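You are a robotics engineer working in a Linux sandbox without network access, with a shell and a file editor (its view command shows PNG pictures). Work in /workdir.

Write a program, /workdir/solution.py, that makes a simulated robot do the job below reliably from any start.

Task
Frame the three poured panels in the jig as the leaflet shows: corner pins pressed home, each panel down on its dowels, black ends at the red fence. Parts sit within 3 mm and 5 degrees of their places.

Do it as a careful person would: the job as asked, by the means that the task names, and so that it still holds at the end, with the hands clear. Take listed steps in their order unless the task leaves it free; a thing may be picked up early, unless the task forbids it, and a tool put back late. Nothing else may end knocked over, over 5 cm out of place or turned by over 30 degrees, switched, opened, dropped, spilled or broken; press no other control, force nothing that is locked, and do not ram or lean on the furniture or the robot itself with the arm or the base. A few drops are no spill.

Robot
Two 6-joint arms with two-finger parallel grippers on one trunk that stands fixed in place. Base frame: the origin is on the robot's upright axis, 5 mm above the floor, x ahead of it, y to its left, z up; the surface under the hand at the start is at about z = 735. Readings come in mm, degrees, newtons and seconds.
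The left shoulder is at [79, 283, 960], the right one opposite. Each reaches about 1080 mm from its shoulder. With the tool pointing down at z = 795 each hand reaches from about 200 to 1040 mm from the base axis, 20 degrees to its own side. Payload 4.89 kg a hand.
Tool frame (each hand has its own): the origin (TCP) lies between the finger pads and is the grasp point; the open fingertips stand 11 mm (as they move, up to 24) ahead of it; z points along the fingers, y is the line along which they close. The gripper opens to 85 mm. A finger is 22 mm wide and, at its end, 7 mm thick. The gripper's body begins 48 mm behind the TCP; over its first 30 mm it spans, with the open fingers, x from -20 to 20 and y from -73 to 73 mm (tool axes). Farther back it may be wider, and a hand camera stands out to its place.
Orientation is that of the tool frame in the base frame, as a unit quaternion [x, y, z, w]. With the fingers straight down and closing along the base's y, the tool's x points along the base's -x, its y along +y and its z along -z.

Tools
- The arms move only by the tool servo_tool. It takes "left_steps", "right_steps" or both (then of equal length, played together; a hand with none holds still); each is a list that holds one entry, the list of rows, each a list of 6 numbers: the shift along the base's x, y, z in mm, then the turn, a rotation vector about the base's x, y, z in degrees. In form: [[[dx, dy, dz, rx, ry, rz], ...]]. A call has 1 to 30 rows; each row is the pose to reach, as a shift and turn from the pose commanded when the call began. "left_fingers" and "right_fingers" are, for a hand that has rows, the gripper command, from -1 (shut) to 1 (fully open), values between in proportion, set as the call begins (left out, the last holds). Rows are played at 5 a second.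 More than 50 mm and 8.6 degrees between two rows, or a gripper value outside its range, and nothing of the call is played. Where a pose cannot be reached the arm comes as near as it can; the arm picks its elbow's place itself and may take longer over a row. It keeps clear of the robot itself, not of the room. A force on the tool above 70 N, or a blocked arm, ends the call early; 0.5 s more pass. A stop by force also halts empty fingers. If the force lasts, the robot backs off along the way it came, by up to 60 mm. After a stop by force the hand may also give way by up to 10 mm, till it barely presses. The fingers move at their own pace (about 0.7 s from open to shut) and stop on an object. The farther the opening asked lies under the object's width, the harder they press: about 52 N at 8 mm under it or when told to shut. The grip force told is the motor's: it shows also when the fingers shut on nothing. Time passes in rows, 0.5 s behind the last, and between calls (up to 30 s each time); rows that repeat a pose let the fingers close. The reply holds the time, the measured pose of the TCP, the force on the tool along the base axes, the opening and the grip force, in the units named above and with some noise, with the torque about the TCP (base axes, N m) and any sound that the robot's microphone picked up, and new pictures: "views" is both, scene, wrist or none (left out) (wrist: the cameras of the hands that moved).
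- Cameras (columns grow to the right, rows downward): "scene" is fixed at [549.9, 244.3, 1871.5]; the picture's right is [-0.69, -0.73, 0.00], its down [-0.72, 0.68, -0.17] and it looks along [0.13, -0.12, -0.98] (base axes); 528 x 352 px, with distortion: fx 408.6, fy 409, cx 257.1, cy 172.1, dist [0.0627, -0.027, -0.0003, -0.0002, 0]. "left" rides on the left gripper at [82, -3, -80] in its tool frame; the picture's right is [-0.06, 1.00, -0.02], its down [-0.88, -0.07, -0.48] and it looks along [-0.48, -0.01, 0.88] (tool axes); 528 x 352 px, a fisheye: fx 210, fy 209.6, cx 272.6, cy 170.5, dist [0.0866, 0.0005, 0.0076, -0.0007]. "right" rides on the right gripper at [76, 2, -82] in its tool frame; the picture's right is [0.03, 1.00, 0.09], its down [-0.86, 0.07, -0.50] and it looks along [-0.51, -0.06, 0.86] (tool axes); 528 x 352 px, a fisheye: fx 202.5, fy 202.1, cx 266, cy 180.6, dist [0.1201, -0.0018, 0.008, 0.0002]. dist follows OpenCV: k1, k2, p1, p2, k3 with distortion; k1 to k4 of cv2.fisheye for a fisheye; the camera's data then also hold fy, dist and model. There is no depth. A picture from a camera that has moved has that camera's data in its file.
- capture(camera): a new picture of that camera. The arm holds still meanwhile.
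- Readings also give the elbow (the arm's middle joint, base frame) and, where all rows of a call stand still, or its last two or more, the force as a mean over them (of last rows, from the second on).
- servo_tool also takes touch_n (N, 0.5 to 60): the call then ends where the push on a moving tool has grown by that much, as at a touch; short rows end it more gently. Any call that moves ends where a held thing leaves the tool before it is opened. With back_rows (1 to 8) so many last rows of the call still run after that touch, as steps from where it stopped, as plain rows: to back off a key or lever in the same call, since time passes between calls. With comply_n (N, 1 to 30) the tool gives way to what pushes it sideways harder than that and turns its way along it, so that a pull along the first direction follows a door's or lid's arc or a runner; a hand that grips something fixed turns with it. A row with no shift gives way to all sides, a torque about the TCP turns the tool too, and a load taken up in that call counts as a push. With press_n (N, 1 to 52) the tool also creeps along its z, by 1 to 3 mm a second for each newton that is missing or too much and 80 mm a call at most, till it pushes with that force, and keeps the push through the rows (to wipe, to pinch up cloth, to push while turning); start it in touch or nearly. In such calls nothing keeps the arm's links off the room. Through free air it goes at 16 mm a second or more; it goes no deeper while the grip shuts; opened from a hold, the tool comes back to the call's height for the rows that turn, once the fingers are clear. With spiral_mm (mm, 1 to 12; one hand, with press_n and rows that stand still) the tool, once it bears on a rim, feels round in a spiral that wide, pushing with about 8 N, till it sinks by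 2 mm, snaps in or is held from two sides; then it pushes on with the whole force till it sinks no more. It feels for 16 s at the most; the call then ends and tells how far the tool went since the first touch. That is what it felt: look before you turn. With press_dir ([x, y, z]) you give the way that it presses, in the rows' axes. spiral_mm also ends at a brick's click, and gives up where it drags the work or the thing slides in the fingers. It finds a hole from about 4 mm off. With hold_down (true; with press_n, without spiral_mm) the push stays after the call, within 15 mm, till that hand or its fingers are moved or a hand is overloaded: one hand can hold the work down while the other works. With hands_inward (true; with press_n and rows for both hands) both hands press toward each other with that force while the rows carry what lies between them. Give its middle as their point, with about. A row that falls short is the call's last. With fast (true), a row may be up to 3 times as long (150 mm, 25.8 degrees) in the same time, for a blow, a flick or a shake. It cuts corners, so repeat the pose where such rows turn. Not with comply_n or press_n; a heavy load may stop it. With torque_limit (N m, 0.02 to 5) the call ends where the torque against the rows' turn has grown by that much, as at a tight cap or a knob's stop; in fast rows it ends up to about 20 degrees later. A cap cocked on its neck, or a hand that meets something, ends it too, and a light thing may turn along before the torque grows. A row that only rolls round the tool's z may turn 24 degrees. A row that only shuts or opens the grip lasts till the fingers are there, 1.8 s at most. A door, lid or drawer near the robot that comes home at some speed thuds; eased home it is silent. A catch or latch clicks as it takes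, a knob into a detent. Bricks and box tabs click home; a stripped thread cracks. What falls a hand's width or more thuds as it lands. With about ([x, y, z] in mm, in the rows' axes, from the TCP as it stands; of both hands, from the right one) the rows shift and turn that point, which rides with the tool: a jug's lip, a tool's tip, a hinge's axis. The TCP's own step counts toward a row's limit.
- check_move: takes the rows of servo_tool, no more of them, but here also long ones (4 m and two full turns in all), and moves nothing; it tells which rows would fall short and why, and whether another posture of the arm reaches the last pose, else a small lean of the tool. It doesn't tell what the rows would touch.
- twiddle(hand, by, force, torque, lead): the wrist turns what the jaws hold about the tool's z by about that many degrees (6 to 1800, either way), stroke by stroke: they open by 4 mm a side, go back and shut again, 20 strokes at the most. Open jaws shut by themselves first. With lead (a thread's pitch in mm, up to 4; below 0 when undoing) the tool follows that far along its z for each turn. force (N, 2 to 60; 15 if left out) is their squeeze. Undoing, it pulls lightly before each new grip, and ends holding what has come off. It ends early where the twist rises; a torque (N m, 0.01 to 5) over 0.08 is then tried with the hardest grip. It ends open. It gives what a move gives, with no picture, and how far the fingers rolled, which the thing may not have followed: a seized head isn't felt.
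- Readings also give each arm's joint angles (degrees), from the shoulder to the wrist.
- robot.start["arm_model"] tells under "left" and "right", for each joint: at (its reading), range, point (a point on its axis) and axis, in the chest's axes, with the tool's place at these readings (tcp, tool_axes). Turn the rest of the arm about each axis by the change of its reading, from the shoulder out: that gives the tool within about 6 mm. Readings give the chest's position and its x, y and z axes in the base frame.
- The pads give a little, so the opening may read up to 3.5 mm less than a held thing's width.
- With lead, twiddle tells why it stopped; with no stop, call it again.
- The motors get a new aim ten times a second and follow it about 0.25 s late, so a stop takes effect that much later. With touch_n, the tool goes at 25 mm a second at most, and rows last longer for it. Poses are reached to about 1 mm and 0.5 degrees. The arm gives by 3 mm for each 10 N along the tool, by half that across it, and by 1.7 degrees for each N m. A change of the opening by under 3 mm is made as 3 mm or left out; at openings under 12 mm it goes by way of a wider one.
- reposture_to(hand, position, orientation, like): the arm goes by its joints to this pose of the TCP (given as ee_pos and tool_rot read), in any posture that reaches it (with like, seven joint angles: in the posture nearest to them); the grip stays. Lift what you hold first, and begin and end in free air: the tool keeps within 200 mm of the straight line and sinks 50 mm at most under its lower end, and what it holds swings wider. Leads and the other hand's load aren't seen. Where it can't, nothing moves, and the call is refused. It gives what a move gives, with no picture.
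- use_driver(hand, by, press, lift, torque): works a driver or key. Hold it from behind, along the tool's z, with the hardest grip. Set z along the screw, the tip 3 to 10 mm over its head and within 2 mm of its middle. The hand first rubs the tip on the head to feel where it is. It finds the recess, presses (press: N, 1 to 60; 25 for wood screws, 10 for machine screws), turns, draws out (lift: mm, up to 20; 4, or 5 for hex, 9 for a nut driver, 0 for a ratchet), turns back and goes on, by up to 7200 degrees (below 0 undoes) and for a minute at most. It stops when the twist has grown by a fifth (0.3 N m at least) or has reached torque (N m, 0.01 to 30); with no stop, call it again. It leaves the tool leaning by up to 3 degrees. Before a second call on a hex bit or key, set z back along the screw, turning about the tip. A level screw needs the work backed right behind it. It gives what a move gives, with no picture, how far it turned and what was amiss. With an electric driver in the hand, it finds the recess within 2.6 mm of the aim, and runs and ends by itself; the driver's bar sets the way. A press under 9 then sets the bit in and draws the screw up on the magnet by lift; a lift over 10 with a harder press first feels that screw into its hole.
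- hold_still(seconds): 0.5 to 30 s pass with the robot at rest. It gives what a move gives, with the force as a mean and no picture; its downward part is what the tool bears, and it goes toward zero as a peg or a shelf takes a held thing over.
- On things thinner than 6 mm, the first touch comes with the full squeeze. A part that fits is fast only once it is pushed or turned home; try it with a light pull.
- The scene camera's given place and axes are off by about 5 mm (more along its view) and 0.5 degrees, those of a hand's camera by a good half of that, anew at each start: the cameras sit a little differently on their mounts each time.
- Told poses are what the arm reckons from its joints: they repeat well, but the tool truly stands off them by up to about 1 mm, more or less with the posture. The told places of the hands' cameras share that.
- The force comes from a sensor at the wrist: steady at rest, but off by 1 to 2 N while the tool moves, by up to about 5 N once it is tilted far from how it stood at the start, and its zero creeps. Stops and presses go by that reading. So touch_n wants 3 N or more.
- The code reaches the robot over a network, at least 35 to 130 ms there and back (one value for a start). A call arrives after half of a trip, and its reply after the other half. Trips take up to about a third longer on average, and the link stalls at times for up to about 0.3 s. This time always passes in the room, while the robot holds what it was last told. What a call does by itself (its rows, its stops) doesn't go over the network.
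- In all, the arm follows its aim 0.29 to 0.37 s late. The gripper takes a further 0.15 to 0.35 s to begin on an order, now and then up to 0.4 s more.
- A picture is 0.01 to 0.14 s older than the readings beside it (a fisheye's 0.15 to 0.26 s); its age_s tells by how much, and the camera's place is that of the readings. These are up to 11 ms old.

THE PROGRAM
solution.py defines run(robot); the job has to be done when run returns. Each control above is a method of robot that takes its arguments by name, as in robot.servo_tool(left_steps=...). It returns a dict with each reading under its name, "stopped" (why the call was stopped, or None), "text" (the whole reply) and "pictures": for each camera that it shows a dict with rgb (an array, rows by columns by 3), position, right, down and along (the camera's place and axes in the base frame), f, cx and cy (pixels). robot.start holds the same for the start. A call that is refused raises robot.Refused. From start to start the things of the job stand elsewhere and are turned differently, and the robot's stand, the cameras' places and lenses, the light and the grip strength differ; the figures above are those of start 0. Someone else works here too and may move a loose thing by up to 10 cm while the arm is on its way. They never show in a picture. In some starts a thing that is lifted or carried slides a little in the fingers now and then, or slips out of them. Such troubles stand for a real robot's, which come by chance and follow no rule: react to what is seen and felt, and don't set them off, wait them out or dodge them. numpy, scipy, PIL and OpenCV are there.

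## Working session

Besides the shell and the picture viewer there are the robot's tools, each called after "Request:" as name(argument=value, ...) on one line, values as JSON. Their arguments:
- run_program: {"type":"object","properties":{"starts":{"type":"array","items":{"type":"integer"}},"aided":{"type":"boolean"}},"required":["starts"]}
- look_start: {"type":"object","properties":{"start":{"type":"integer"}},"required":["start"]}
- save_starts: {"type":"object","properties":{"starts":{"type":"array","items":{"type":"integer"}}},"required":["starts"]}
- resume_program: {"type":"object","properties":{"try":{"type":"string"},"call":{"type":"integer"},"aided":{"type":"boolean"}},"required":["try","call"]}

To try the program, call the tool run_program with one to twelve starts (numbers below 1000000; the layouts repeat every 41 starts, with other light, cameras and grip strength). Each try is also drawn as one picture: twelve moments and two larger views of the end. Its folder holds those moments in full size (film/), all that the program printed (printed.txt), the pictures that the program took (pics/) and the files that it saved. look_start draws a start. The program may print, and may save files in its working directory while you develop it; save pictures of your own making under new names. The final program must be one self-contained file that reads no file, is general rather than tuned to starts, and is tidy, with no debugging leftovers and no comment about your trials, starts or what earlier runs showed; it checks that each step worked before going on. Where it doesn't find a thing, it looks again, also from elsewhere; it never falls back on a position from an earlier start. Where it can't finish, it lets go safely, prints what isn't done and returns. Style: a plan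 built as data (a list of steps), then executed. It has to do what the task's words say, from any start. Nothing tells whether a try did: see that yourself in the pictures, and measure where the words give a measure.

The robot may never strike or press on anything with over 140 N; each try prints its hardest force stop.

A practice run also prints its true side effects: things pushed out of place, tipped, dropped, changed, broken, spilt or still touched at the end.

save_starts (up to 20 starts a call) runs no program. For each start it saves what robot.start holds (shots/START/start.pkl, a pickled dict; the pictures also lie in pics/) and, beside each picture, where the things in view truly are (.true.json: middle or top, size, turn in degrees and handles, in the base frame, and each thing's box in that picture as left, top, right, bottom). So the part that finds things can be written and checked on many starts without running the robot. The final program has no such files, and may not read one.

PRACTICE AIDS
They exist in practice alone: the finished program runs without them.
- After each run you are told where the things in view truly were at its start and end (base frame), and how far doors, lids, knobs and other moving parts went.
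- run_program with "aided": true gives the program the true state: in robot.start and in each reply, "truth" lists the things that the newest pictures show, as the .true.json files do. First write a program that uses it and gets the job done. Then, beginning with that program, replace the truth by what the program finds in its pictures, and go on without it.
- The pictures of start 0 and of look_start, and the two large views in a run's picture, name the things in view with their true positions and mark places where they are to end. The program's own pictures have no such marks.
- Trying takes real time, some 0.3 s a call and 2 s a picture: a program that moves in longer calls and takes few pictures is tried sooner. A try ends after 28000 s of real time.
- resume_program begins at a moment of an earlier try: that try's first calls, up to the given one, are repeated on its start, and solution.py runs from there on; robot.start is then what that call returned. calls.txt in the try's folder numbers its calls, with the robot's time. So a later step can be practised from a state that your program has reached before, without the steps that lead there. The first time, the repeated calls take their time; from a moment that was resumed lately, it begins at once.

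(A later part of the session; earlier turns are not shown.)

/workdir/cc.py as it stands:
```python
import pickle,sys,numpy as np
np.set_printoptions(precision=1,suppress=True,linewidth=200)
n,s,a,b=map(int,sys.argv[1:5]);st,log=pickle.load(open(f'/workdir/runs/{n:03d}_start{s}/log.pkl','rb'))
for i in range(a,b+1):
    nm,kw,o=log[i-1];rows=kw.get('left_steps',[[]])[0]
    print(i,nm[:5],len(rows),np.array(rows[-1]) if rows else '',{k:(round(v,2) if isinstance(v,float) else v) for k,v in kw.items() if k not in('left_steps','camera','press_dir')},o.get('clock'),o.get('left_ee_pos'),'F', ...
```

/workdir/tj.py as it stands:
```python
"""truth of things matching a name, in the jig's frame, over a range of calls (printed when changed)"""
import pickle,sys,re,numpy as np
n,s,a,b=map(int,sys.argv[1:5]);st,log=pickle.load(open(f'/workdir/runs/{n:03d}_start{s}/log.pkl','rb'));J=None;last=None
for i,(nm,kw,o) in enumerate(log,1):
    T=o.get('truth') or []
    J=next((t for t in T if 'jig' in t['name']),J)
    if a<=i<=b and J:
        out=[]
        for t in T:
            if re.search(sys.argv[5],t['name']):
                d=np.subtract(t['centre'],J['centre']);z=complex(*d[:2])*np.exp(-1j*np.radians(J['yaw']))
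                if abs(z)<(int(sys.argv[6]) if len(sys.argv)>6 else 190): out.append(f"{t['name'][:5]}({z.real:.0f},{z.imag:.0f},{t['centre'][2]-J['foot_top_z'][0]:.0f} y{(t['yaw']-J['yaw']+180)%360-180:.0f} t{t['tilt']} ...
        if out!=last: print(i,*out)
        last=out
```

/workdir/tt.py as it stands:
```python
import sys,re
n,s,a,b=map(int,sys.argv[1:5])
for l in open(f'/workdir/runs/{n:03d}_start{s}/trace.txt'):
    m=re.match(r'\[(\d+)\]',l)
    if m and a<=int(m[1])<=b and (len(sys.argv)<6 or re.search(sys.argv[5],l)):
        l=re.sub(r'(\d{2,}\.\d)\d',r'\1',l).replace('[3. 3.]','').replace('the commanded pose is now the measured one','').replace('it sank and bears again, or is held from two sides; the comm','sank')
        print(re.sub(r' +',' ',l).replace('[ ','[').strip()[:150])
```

View /workdir/o.png

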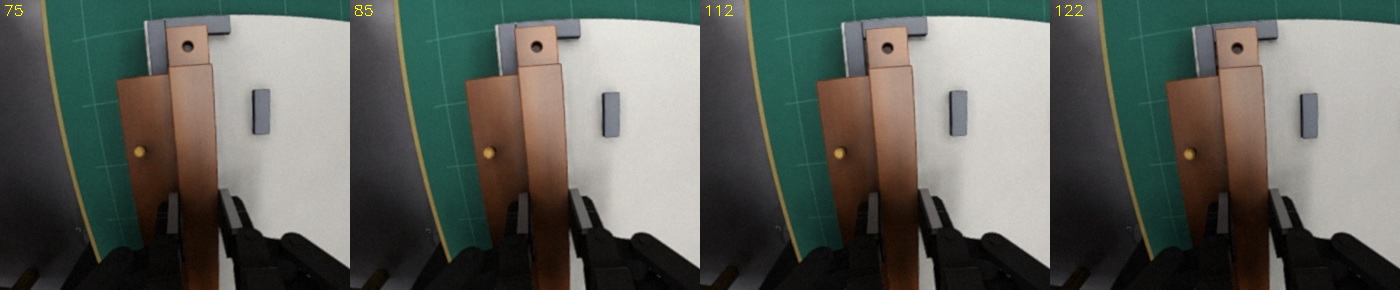

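```bash
cd /workdir && python tj.py 32 5344 328 336 'short|long|corner' | cut -c1-190; python tj.py 32 5344 668 673 'short|long|corner' 300 | cut -c1-260; python tt.py 32 5344 225 420 'examined pin|SETB| jig|touched|settled|gripped' | cut -c1-75 | head -34;  python cc.py 32 5344 332 333 | cut -c1-170; python cc.py 32 5344 670 671 | cut -c1-170
```

```text
328 long (-0,73,21 y-180 t0) short(-121,-1,21 y90 t0) long (0,-75,21 y0 t0) short(121,-1,21 y90 t0) corne(-87,-59,24 y-176 t75)
331 long (-1,74,21 y-180 t0) short(-121,0,21 y90 t0) long (-1,-74,21 y0 t0) short(120,1,21 y90 t0) corne(-79,-66,24 y171 t73)
333 long (-0,75,21 y-180 t0) short(-84,3,26 y123 t27) long (88,-28,31 y16 t4) short(185,18,19 y137 t10) corne(8,-43,31 y168 t69)
334 long (-0,75,21 y-180 t0) short(-83,2,26 y123 t27) long (88,-28,30 y15 t4) short(185,18,19 y137 t10) corne(8,-43,30 y168 t69)
335 long (-0,75,21 y-180 t0) short(-83,2,26 y123 t27) long (92,-38,29 y12 t9) short(187,15,19 y138 t9) corne(-26,-63,25 y-73 t159)
668 long (1,74,21 y-180 t0) short(-55,16,21 y176 t0) long (93,-39,29 y12 t9) short(187,14,19 y138 t9) corne(-27,-60,24 y-71 t180) corne(-114,-78,17 y-87 t75) corne(-114,92,26 y145 t76) corne(-120,89,28 y136 t3)
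669 long (1,74,21 y-180 t0) short(-55,16,21 y176 t0) long (93,-39,29 y12 t9) short(187,14,19 y138 t9) corne(-27,-60,24 y-71 t180) corne(-115,-77,17 y-87 t75) corne(-114,93,26 y153 t82) corne(-117,92,31 y144 t18)
671 long (-0,74,21 y-180 t0) short(-57,16,21 y176 t0) long (43,-35,26 y18 t3) short(155,-2,9 y90 t0) corne(-67,-67,24 y-61 t180) corne(-113,-79,17 y-59 t75) corne(-117,77,22 y110 t37) corne(-113,73,35 y9 t6)
672 long (-0,74,21 y-180 t0) short(-57,16,21 y176 t0) long (43,-35,26 y18 t3) short(155,-2,9 y90 t0) corne(-67,-67,24 y-61 t180) corne(-113,-79,17 y-59 t75) corne(-117,77,22 y111 t37) corne(-113,73,35 y9 t6)
673 long (-0,74,21 y-180 t0) short(-57,16,21 y176 t0) long (43,-35,26 y18 t3) short(155,-2,9 y90 t0) corne(-67,-67,24 y-61 t180) corne(-113,-79,17 y-59 t75) corne(-118,77,22 y109 t41) corne(-108,65,25 y22 t90)
[227] gripped 17.5 17.42
[245] gripped 21.6 21.35
[249] jig [1.18 -0.12 0.06 0.01 -0. -0. ] 0.891 0.67
[265] jig [-0.67 -0.42 0.51 0.15 0. -0. ] 0.856 0.823
[277] examined pin [570.0 -48.8 742.1 -170. 10. 0. ] 0.789
[280] touched -1.64
[282] gripped 12.5 12.69
[293] jig [-0.48 0.22 0.51 -0.17 -0. 0. ] 0.846 0.816
[293] examined pin [723.9 42.3 752.8 -125. 8. 0. ] 0.756
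[293] settled [723.4 42.7 754.6 -123.2 13.7 0.41] [0.7, 0.9]
[296] touched -2.272
[298] gripped 12.5 12.69
[300] SETBACK stopped in row 13 (left hand): the held thing left the tool;
[316] examined pin [631.5 83.7 760.9 -130. 10. 0. ] 0.789
[319] touched 6.16
[319] SETBACK the fingers met something beside the pin
[326] examined pin [631.2 84.1 761.2 -125. 12. 0. ] 0.775
[329] touched -2.199
[331] gripped 15.6 24.61
[342] jig [-0.67 7.27 -1.27 -0.18 0. -0. ] 0.168 0.086
[345] jig again [-1.35 26. 0.1 -0.24 -0. -0. ] 0.484 0.38
[345] examined pin [731.7 23.6 748.8 0. -90. 0. ] 0.109
[357] examined pin [682.2 48.1 759.4 0. 90. 0. ] 0.458
[366] examined pin [682.2 48.6 757.1 0. 90. 0. ] 0.52
[369] touched 17.37
[369] SETBACK the fingers met something beside the pin
[379] examined pin [685.2 48.1 763.1 0. 90. 0. ] 0.4
[388] examined pin [682.7 48.6 757.1 0. 90. 0. ] 0.555
[391] touched 17.17
[391] SETBACK the fingers met something beside the pin
[398] examined pin [492.9 -61.1 726.4 -55. 20. 0. ] 0.081
[407] examined pin [684.7 48.6 760.9 0. 90. 0. ] 0.432
[416] examined pin [683.2 48.6 755.6 0. -90. 0. ] 0.536
[419] touched 8.577
332 check 15 [ 92.5 -41.3   8.3   0.   -0.    0.1] {} None None F None M None None   
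333 servo 10 [ 92.5 -41.3   8.3   0.   -0.    0.1] {} 547.6 [730.5, 36.6, 786.6] F [-0.2, 0.8, 1.0] M [-0.02, 0.0, 0.02] 14.4   
670 check 15 [  -6.8 -157.4    2.2    0.    -0.  -130.1] {} None None F None M None None   
671 servo 22 [  -6.8 -157.4    2.2    0.    -0.  -130.1] {} 1086.1 [738.6, 54.9, 793.7] F [-0.2, -2.6, 7.5] M [-0.04, -0.04, 0.01] 12.5   
```

```bash
cd /workdir && ls && wc -l src/*.py && cat src/f_bench.py
```

```text
a.txt
aims.pkl
b.txt
build.sh
cc.py
dev.py
e1.py
e30.py
e31.py
e32.py
e33.py
e34.py
e35.py
ed.py
ev.py
ex1.py
ex2.py
ex3.py
ex4.py
ex5.py
ex6.py
final.py
geo.py
hook.py
lib0.py
lib1.py
mk.py
mkpress.py
mkres.py
mont.py
o.png
o1.png
ok.py
pics
pp.py
runs
shots
solution.py
solution_v26.py
src
src_v22
src_v25
src_v26
st.py
start0
t1.py
t10.py
t11.py
t12.py
t13.py
t14.py
t15.py
t16.py
t17.py
t18.py
t19.py
t2.py
t20.py
t21.py
t22.py
t23.py
t3.py
t30.py
t31.py
t32.py
t33.py
t34.py
t35.py
t36.py
t37.py
t38.py
t4.py
t40.py
t41.py
t42.py
t43.py
t44.py
t45.py
t5.py
t6.py
t7.py
t8.py
t9.py
tb.py
tj.py
tp.py
tr.py
tt.py
v
   85 src/a_geom.py
   96 src/b_view.py
  234 src/c_fit.py
  332 src/d_find.py
  148 src/e_arm.py
  455 src/f_bench.py
  475 src/g_job.py
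 1825 total


# ---------------------------------------------------------------- the workbench and the way round it

@dataclass(eq=False)
class Part:
    kind: str
    shape: object
    pose: np.ndarray
    colour: str = ""
    seat: object = None                                             # where it is seated, once it is
    shades: np.ndarray = field(default_factory=lambda: np.full(2, 3.0))     # of a panel's ends
    toppled: bool = False                                           # a short bar on its side or its back
    hemmed_in: bool = False                                         # no grip was found where it lies
    failed_grips: list = field(default_factory=list)

    @property
    def place(self):
        return self.pose[:3, 3]


TABLE_Z = 735.0         # roughly, until it is measured on the jig
OVERHEAD = 1075.0       # a TCP height that clears everything on the table
CANDIDATES = {"long bar": 2, "short bar": 3, "panel": 1, "pin": 6}      # the most that are kept in mind, by colour
SURE = 0.47             # the least quality of a fit that counts as seeing a part
DETOURS = [(0, 0, 0)] + [size * way for size in (70, 150, 250) for way in [*map(level, range(0, 360, 45)), UP]]


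class Bench:
    """What is known of the things on the table, and safe moves of the working arm among them."""

    def __init__(self, robot):
        self.robot, self.arm, self.idle = robot, Arm(robot, "left"), Arm(robot, "right")
        self.table, self.scale, self.shapes = TABLE_Z, 1.0, {}
        self.jig = self.leaflet = self.board = None
        self.parts, self.wide_views = [], []
        self.colours = ()           # of the panels, in the leaflet's order
        self.decoys = []            # kinds and places of supposed parts that a close look ruled out
        self.held = None            # the part in the fingers
        self.in_hand = None         # its pose in the tool frame
        self.lost_at = None         # where a part slipped out

    @property
    def load(self):
        """The ends of the held part, in the tool frame."""
        ends = (self.held.shape.low[0], self.held.shape.high[0]) if self.held else ()
        return [apply(self.in_hand, (x, 0, 0)) for x in ends]

    @property
    def sideways(self):
        """The direction along the leaflet's foot, in which the parts lie beside the jig."""
        return self.leaflet.pose[:3, 0]

    @property
    def facing(self):
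        """The heading from the leaflet toward its reader."""
        return heading(self.sideways) - 90

    def distance(self, points, skip=None):
        """The distance of points from the table and the things known to be on it."""
        things = [thing for thing in (self.jig, self.board, *self.parts) if thing and thing is not skip]
        return np.min([points[..., 2] - self.table,
                       *(thing.shape.distance(apply(inverse(thing.pose), points)) for thing in things)], 0)

    def clearance(self, T, opening, skip=None):
        """The room round the hand at this pose."""
        balls = hand_balls(opening)
        return (self.distance(apply(T, balls[:, :3]), skip) - balls[:, 3]).min()

    def is_free(self, T):
        """Whether the arm reaches this pose, and it and its load keep off the leaflet."""
        if not self.arm.reaches(T):
            return False
        balls = np.array([*hand_balls(40), *((*end, 30) for end in self.load)])
        centres, radii = np.vstack([apply(T, balls[:, :3]), self.arm.posture(T)[1]]), np.append(balls[:, 3], 70)
        if self.leaflet is None:
            return (centres[:, 2] - radii).min() > OVERHEAD - 35
        return (self.leaflet.shape.distance(apply(inverse(self.leaflet.pose), centres)) > radii).all()

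    def is_near(self, place):
        return np.linalg.norm((place - self.arm.base)[:2]) < 1120

    def raised(self, T):
        """The pose, lifted if need be so that the hand and its load pass over all the parts."""
        if self.leaflet is None:
            return shifted(T, UP * max(0.0, OVERHEAD - T[2, 3]))
        balls = np.array([*hand_balls(40), *((*end, -7) for end in self.load)])
        return shifted(T, UP * max(0.0, self.table + 63 - (apply(T, balls[:, :3])[:, 2] - balls[:, 3]).min()))

    def route(self, goal):
        """Poses that go up, across and down to the goal, round whatever is in the way, and come to rest."""
        arm = self.arm
        start, end = self.raised(arm.aim), self.raised(goal)
        manners = [(bulge, True) for bulge in DETOURS[:10] if self.held] + [(bulge, False) for bulge in DETOURS]
        ways = ([self.raised(T) for T in arm.line(start, end, 25 if self.held else 45, *manner)] for manner in manners)
        for across in itertools.islice((way for way in ways if all(map(self.is_free, way[:-1]))), 3):
            poses = arm.line(arm.aim, start, 25) + across + arm.line(end, goal, 20) + [goal]
            if not arm.meets_robot(poses):
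                return poses
        return None

    def travel(self, goal, opening=None):
        poses = self.route(goal)
        if not poses:
            raise Setback("no free way for the arm")
        self.arm.follow(poses, opening)

    def look(self, target, distance, yaw, pitch=0.0, opening=None):
        """A picture of the target, from the pose nearest to the one asked that the arm can take."""
        outward = np.cross(-UP, level(heading(target - self.arm.base)))
        choices = itertools.product(range(-180, 180, 30), range(-30, 50, 10), (0, 50, 100))
        for roll, lean, farther in sorted(choices, key=lambda c: abs(c[0]) + 1.5 * abs(c[1]) + c[2]):
            axes = turn(lean * outward) @ tool_axes(yaw + roll, pitch + 7)
            in_tool = (80, 0, -80) + (distance + farther) * turn([0, -7, 0])[:, 2]
            T = pose(target - axes @ in_tool, axes)
            if self.is_free(self.raised(T)) and (poses := self.route(self.raised(T))):
                self.arm.follow(poses, opening)
                return self.arm.view()
        raise Setback("no place to look from")

    def park_idle_arm(self):
        for T in (self.raised(self.idle.aim), self.idle.ready, *self.idle.parked):
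            self.idle.move(T)

    def change_arms(self):
        trace("change arms")
        self.travel(self.arm.ready)
        self.arm, self.idle = self.idle, self.arm
        self.park_idle_arm()
        for T in (self.arm.parked[0], self.arm.ready):
            self.arm.move(T)
        if not self.arm.is_calibrated:
            self.calibrate()

    def find_jig(self):
        """Find the jig roughly, from high above."""
        middle = np.array([600, 200, TABLE_Z + 12])
        self.wide_views = [View(self.robot.start["pictures"]["scene"]), self.arm.view(self.robot.start)]
        for lookout in ((0, 200, 0), (0, -250, 0), (-100, 500, 0), (200, 0, 0), (0, 0, 0)):
            for guess, score in itertools.islice(spot_jig(self.wide_views[-2:], middle, 750), 2):
                if score > 0.1 and self.is_near(guess[:3, 3]) and self.confirm_jig(guess[:3, 3]):
                    return
            view = self.look(middle + lookout, 430, 180)
            self.wide_views += [View(self.robot.capture(camera="scene")["pictures"]["scene"]), view]
        raise Setback("the jig was not found")

    def confirm_jig(self, place):
        view = self.look(place, 420, 180)
        guess, _ = next(spot_jig([view], place, 300), (pose(place), 0))
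        fits = [(*fit_pose(Shape(**KIT["jig"], scale=scale), guess @ pose((0, 108 * (scale - 1), 0)), [view],
                           [20, 20, 8, 0.1, 0.1, 0.1], 12), scale) for scale in np.arange(0.85, 1.19, 0.03)]
        T, fit, scale = max(fits, key=lambda found: found[1].support)
        trace("jig", T, fit.support, scale)
        self.wide_views.append(view)
        if fit.support > SURE:
            self.jig, self.scale = Part("jig", Shape(**KIT["jig"], scale=scale), T), scale
        return fit.support > SURE

    def find_leaflet(self):
        """Find the leaflet, to keep clear of it, and read the order of the panels."""
        for yaw in (90, 270, 0, 180):
            self.wide_views.append(self.look(self.jig.place, 420, yaw))
            for foot in itertools.islice(spot_leaflet(self.wide_views, self.jig.pose), 2):
                trace("foot", foot)
                view = self.look(apply(card_on(foot), (60, 60, 0)), 400, heading(foot[:3, 0]) - 90, -18 - yaw / 30)
                self.colours, drawing = read_leaflet(view, foot)
                if self.colours:
                    card = card_on(foot @ pose((apply(inverse(foot), drawing)[0] - 125, 0, 0)))
                    self.leaflet = Part("leaflet", Shape([((-245, 0, -200), (245, 345, 15))]), card)
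                    return
        raise Setback("the leaflet could not be read")

    def calibrate(self):
        """Measure the kit's size, the table's height and the error of the camera's mount on the jig."""
        shape, T, scale, views = self.assembly(1.0), self.jig.pose, self.scale, []
        doubt = 0.01 if self.shapes else 5
        for aside, distance, yaw, pitch in ((0, 400, 0, 0), (-60, 290, 0, -15), (60, 200, -70, 0), (0, 200, 0, -25),
                                            (-60, 200, 70, 30)):
            views.append(self.look(T[:3, 3] + aside * self.sideways, distance, self.facing + yaw, pitch, 85))
            for search in (4, 0):
                T, scale, mount_error = fit_jig_and_mount(shape, T, scale, views, search, self.unseated(), doubt)
        trace("calibrated", T, scale, mount_error, 0, self.arm.side)
        for view in views:
            view.pose = view.told @ mount_error
        supports = [fit_pose(self.assembly(scale), T, [view], [0.1] * 6, 0, self.unseated())[1].support
                    for view in views]
        trace("by view", np.array(supports))
        if min(supports) < 0.5:                 # the jig may have been moved meanwhile
            if self.shapes:
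                self.follow_jig(views[-1:])
            else:
                self.confirm_jig(self.jig.place)
            raise Setback("the jig could not be measured")
        self.move_jig(T)
        self.scale, self.table = scale, T[2, 3] - 12 * scale
        self.arm.mount_error, self.arm.is_calibrated = mount_error, True
        self.shapes = {"pin": PinShape(scale), **{kind: Shape(**sizes, scale=scale) for kind, sizes in KIT.items()}}
        self.jig.shape = self.shapes["jig"]

    def move_jig(self, T):
        motion = T @ inverse(self.jig.pose)
        for part in [self.jig, *self.seated()]:
            part.pose = motion @ part.pose

    def unseated(self):
        return [part for part in self.parts if not part.seat]

    def seated(self):
        return [part for part in self.parts if part.seat]

    def loose(self, kind, colour):
        """The loose parts of a kind that may be taken, those nearest to the jig first.
        A supposed pin that the fingers keep missing falls back behind the others."""
        def rank(part):
            return np.linalg.norm(part.place - self.jig.place) * (1 + (kind == "pin") * len(part.failed_grips) ** 2)

        found = [part for part in self.unseated() if (part.kind, part.colour) == (kind, colour) and not part.hemmed_in]
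        return sorted(found, key=rank)

    def assembly(self, scale):
        """The jig and the bars and panels in it, as one shape."""
        members = [(KIT["jig"], pose())] + [(KIT[part.kind], part.seat.poses(1.0)[0])
                                            for part in self.seated() if part.kind in KIT]
        return Shape(*([apply(T, item) for sizes, T in members for item in sizes.get(key, ())]
                       for key in ("boxes", "holes")), scale)

    def follow_jig(self, views):
        """Measure the jig anew, since it lies loose; tells whether it was about where it had been."""
        shape, blockers = self.assembly(self.scale), self.unseated()

        def best(guesses, pictures, search):
            fits = [fit_pose(shape, guess, pictures, [search, search, 3, 1, 0.001, 0.001], scan, blockers)
                    for guess in guesses for scan in (0, search)]
            return max(fits, key=lambda found: found[1].support)

        T, fit = best([self.jig.pose], views, 5)
        trace("jig", inverse(self.jig.pose) @ T, fit.support, fit.ends)
        stayed = fit.support > 0.4
        for yaw in (180, 90, 270, 0):
            if fit.support > 0.4:
                break
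            view = self.look(self.jig.place, 380, yaw, -10)
            guesses = [T, *(guess for guess, _ in itertools.islice(spot_moved_jig(view, shape, self.jig.pose), 3))]
            T, fit = best(guesses, [view], 12)
            trace("jig again", inverse(self.jig.pose) @ T, fit.support, fit.ends)
        if fit.support <= 0.4:
            raise Setback("the jig is not where it was")
        self.move_jig(shifted(T, (self.jig.place[2] - T[2, 3]) * UP))
        return stayed

    def follow_board(self, views, guesses, search):
        """Take the best of these guesses for the pose of the board with the rack, if one is borne out."""
        shape, fits = self.shapes["board"], []
        for guess in guesses:
            T, fit = fit_pose(shape, guess, views, [search, search, 3, 0.01, 0.001, 0.001], search, self.parts)
            fits.append((fit.support * holes_seen(shape, T, views), T))
        quality, T = max(fits, key=lambda found: found[0], default=(0, None))
        trace("board", T, quality, [round(float(q), 2) for q, _ in fits])
        if quality > 0.35:
            self.board = Part("board", shape, T)

    def is_on_plate(self, place):
        """Whether a place is in the free middle of the jig."""
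        return (abs(apply(inverse(self.jig.pose), place)[:2]) < (65, 30)).all()

    def settle_pin(self, part, views):
        """Put a lying pin's pose on the ground. On the white plate its edges also tell if its tip hangs down."""
        shape, yaw = part.shape, heading(part.pose[:3, 0])
        depths = np.arange(0, shape.radius + 4.5, 0.25)
        solid = depths[self.distance(part.place - depths[:, None] * UP, part) <= 0]
        part.pose = flat_pose(part.place + (shape.radius - min(solid, default=shape.radius)) * UP, yaw)
        if self.is_on_plate(part.place):
            fits = [fit_pose(shape, nudged(part.pose, [0, 0, 0, 0.06 * pitch, 0, pitch]), views,
                             [2, 2, 10, 0.3, 0.01, 1.5], 2) for pitch in (0, 14)]
            T, fit = max(fits, key=lambda found: found[1].support)
            trace("settled", T, [round(float(f.support), 2) for _, f in fits])
            part.pose = T if fit.support > SURE else part.pose

    def overlaps(self, part, other):
        points = np.linspace(0.7 * part.shape.low[0], 0.7 * part.shape.high[0], 9)[:, None] * (1, 0, 0)
        points = apply(inverse(other.pose) @ part.pose, points + part.shape.boxes[0].mean(0))
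        return (other.shape.distance(points) < 3).mean() > 0.35

    def measure(self, part, views, search):
        """Fit a loose bar or panel to the pictures; gives how well they bear it out."""
        blockers = [other for other in self.parts if other is not part and not self.overlaps(part, other)]
        start, part.shape, part.toppled = part.pose, self.shapes[part.kind], False
        part.pose, quality = measure_block(part.kind, part.shape, start, views, search, blockers)
        if part.kind == "long bar" and quality > 0.3:       # its wall looks the same either way round
            ways = (part.pose, part.pose @ flat_pose((0, 2 * part.shape.holes[0, 1], 0), 180))
            as_is, turned = (measure_block(part.kind, part.shape, way, views, 2) for way in ways)
            trace("_turned", as_is[1], turned[1])
            if turned[1] > as_is[1]:
                part.pose, quality = measure_block(part.kind, part.shape, turned[0], views, 2, blockers)
        if part.kind == "short bar" and 0.15 < quality < 0.75:
            for name, yaw in (("bar on its side", 0), ("bar on its side", 180), ("bar on its back", 0)):
                guess = flat_pose(start[:3, 3], heading(start[:3, 0]) + yaw)
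                T, other = measure_block(part.kind, self.shapes[name], guess, views, search, blockers)
                trace("_variant", name, yaw, other, quality)
                if other > max(quality + 0.05 * (not part.toppled), 0.62):
                    part.shape, part.pose, part.toppled, quality = self.shapes[name], T, True, other
        if part.kind == "panel" and quality > SURE:
            shares = paint(part.shape, part.pose, views)
            part.colour = max(shares, key=shares.get)
            part.shades = np.minimum(part.shades, end_shades(part.shape, part.pose, views))
            if part.shades[1] < part.shades[0]:
                part.pose, part.shades = part.pose @ flat_pose((0, 0, 0), 180), part.shades[::-1]
        return quality

    def recognise(self, kind, views, middle, half):
        """Add to the known parts those of this kind that the pictures show round this place."""
        shape, middle = self.shapes[kind], np.array([*middle[:2], self.table + 6])
        if abs(apply(inverse(self.jig.pose), middle)[:2]).max() < 150:
            middle += 12 * UP
        if kind == "pin":
            spots = itertools.islice(spot_pins(views, middle + 6 * UP, half), 16)
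            found = [Part(kind, shape, T) for T, score in spots if score > 0.3]
        else:
            spots = [T for T, _ in itertools.islice(spot_blocks(views, kind, shape, middle, half), 8)]
            if len(shape.holes):
                spots[6:] = itertools.islice(spot_bars(views, shape, middle, half), 4)
            quality = {part: self.measure(part, views, (14, 6, 6)) for part in (Part(kind, shape, T) for T in spots)}
            found = [part for part in sorted(quality, key=quality.get, reverse=True) if quality[part] > SURE]
        for part in found:
            known = [(other.kind, other.colour) for other in self.parts if not other.hemmed_in]
            if known.count((kind, part.colour)) < CANDIDATES[kind] and self.is_likely(part) and self.is_new(part):
                self.parts.append(part)
                trace("found", kind, part.colour, part.pose, kind == "pin" or quality[part], part.toppled)

    def is_likely(self, part):
        """Whether a supposed part lies on the table, near enough to where its kind is laid out or to the jig."""
        places = self.lookouts(part.kind)[:2 if part.kind == "pin" else 3]
        return (part.place[2] > self.table - 7 and self.is_near(part.place)
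                and any(np.linalg.norm(part.place - place) < 330 for place in places))

    def is_new(self, part):
        """Whether a supposed part is none of those known, no dowel, and nothing that a close look has ruled out."""
        others = [other for other in (self.board, *self.parts) if other and other is not part]
        places = [place for kind, place in self.decoys if kind == part.kind]
        if part.kind == "pin":
            places += [other.place for other in others if other.kind == "pin"]
            places += [apply(bar.pose, np.multiply((x, 16, 13), self.scale))
                       for bar in others if bar.kind == "long bar" for x in (-70, 0, 70)]
        elif any(self.overlaps(part, other) for other in others):
            return False
        return all(np.linalg.norm((part.place - place)[:2]) > 11 for place in places)

    def survey(self, middle, kinds, yaw=0.0, distance=390.0):
        """Look over the table round this place."""
        middle, yaw = np.array([*middle[:2], self.table]), yaw + self.facing
        views = [self.look(middle + aside * distance * level(yaw + 40), distance, yaw, 0, 85)
                 for aside in (-0.2, 0.2)]
        for kind in kinds:
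            self.recognise(kind, views, middle, 0.6 * distance)
        if "panel" in kinds or "pin" in kinds:
            self.follow_board(views, itertools.islice(spot_board(views, self.shapes["board"], middle), 4), 10)

    def beside_jig(self):
        return [self.jig.place + side * 330 * self.sideways for side in (-1, 1)]

    def take_stock(self):
        for middle in reversed(self.beside_jig()):
            self.survey(middle, ("long bar", "panel", "short bar"))

    def start_afresh(self):
        """Forget what was believed about the loose parts, and look for them anew, also on the jig."""
        self.decoys, self.parts, self.lost_at = [], self.seated(), self.jig.place
        self.follow_jig([self.look(self.jig.place, 300, self.facing, 0, 85)])
        self.take_stock()

    def lookouts(self, kind):
        """Places round which to search for a kind of part, the likeliest first."""
        left, right = self.beside_jig()
        if kind == "pin" and self.board:
            return [apply(self.board.pose, (0, -120, 0)), self.jig.place, right]
        return [left, self.jig.place, right] if "bar" in kind else [right, self.jig.place, left]

    def search(self, kind, colour, places, yaws, distance):
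        """Survey these places from several sides until one more such part turns up; tells whether one did."""
        known = len(self.loose(kind, colour))
        for yaw, place in itertools.product(yaws, places):
            self.survey(place, [kind], yaw, distance)
            if len(self.loose(kind, colour)) > known:
                return True
        return False

    def close_views(self, part, veer=0.0):
        """Two pictures of a part, one from either side."""
        yaw = heading(self.arm.base - part.place) + veer
        if part.kind != "pin":
            yaw += wrap(2 * (heading(part.pose[:3, 1]) - yaw)) / 2
        distance = 150 + 0.3 * part.shape.high[0]
        return [self.look(part.place, distance, yaw, pitch, 40) for pitch in (-26, 24)]

    def follow_neighbours(self, part, views):
        """Measure anew the loose bars and panels round a part: one may have been moved into the fingers' way."""
        for other in self.unseated():
            if other is not part and other.kind != "pin" and np.linalg.norm(other.place - part.place) < 160:
                T, quality = measure_block(other.kind, other.shape, other.pose, views, (14, 8, 6))
                other.pose = T if quality > 0.68 else other.pose

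    def examine_pin(self, part, views):
        """Find how a loose pin lies or stands; gives how well the pictures bear it out."""
        if self.is_on_plate(part.place):
            self.follow_jig(views)
        part.pose = next(spot_pins(views, part.place, 14), (part.pose,))[0]
        part.pose, quality = measure_pin(part.shape, part.place, views)
        if quality > SURE and abs(part.pose[2, 0]) > 0.7:       # only a low view tells which end is up
            low_view = self.look(part.place, 150, heading(views[0].eye - views[1].eye), -50)
            part.pose, quality = measure_pin(part.shape, part.place, [*views, low_view])
        if part.pose[2, 0] < -0.7 and part.place[2] < self.table + 20 * self.scale:     # too low to stand in a hole
            part.pose, quality = measure_pin(part.shape, part.place, views, may_stand=False)
        trace("examined", part.kind, part.colour, part.pose, quality)
        if self.board and np.linalg.norm(self.board.place - part.place) < 230:
            self.follow_board(views, [self.board.pose], 4)
        if abs(part.pose[2, 0]) < 0.7:
            self.settle_pin(part, views)
        return quality * all(np.linalg.norm((part.place - other.place)[:2]) > 8
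                             for other in self.seated() if other.kind == "pin")

    def examine(self, part):
        """Measure a loose part from close by, a doubtful pin from two more sides; tells whether it is there."""
        views = self.close_views(part)
        if part.failed_grips:
            self.follow_neighbours(part, views)
        if part.kind != "pin":
            quality = self.measure(part, views, (10, 5, 5))
            trace("examined", part.kind, part.colour, part.pose, quality, part.shades)
        elif 0.35 < (quality := self.examine_pin(part, views)) <= SURE:
            quality = self.examine_pin(part, self.close_views(part, 90))
        return quality > SURE

    def fetchable(self, kind, colour):
        """A loose part of this kind, freshly measured. One that was lost comes first: it may lie in the way."""
        if self.lost_at is not None:
            place, self.lost_at = self.lost_at, None
            self.search(kind, colour, [place], (0, 90, -45), 250)
        for _ in range(12):
            if not (self.loose(kind, colour) or self.search(kind, colour, self.lookouts(kind), (0, 90, -45), 310)):
                break
            part = self.loose(kind, colour)[0]
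            expected, is_there = part.place, False
            try:
                is_there = self.examine(part)
            finally:
                if not is_there:
                    self.parts.remove(part)
            if not is_there:
                self.decoys.append((kind, expected))
                if kind != "pin" or part.failed_grips or self.is_on_plate(expected):
                    self.search(kind, colour, [expected], (0,), 250)
            elif part.colour == colour:
                return part
        self.start_afresh()
        raise Setback(f"no {kind} was found")
```

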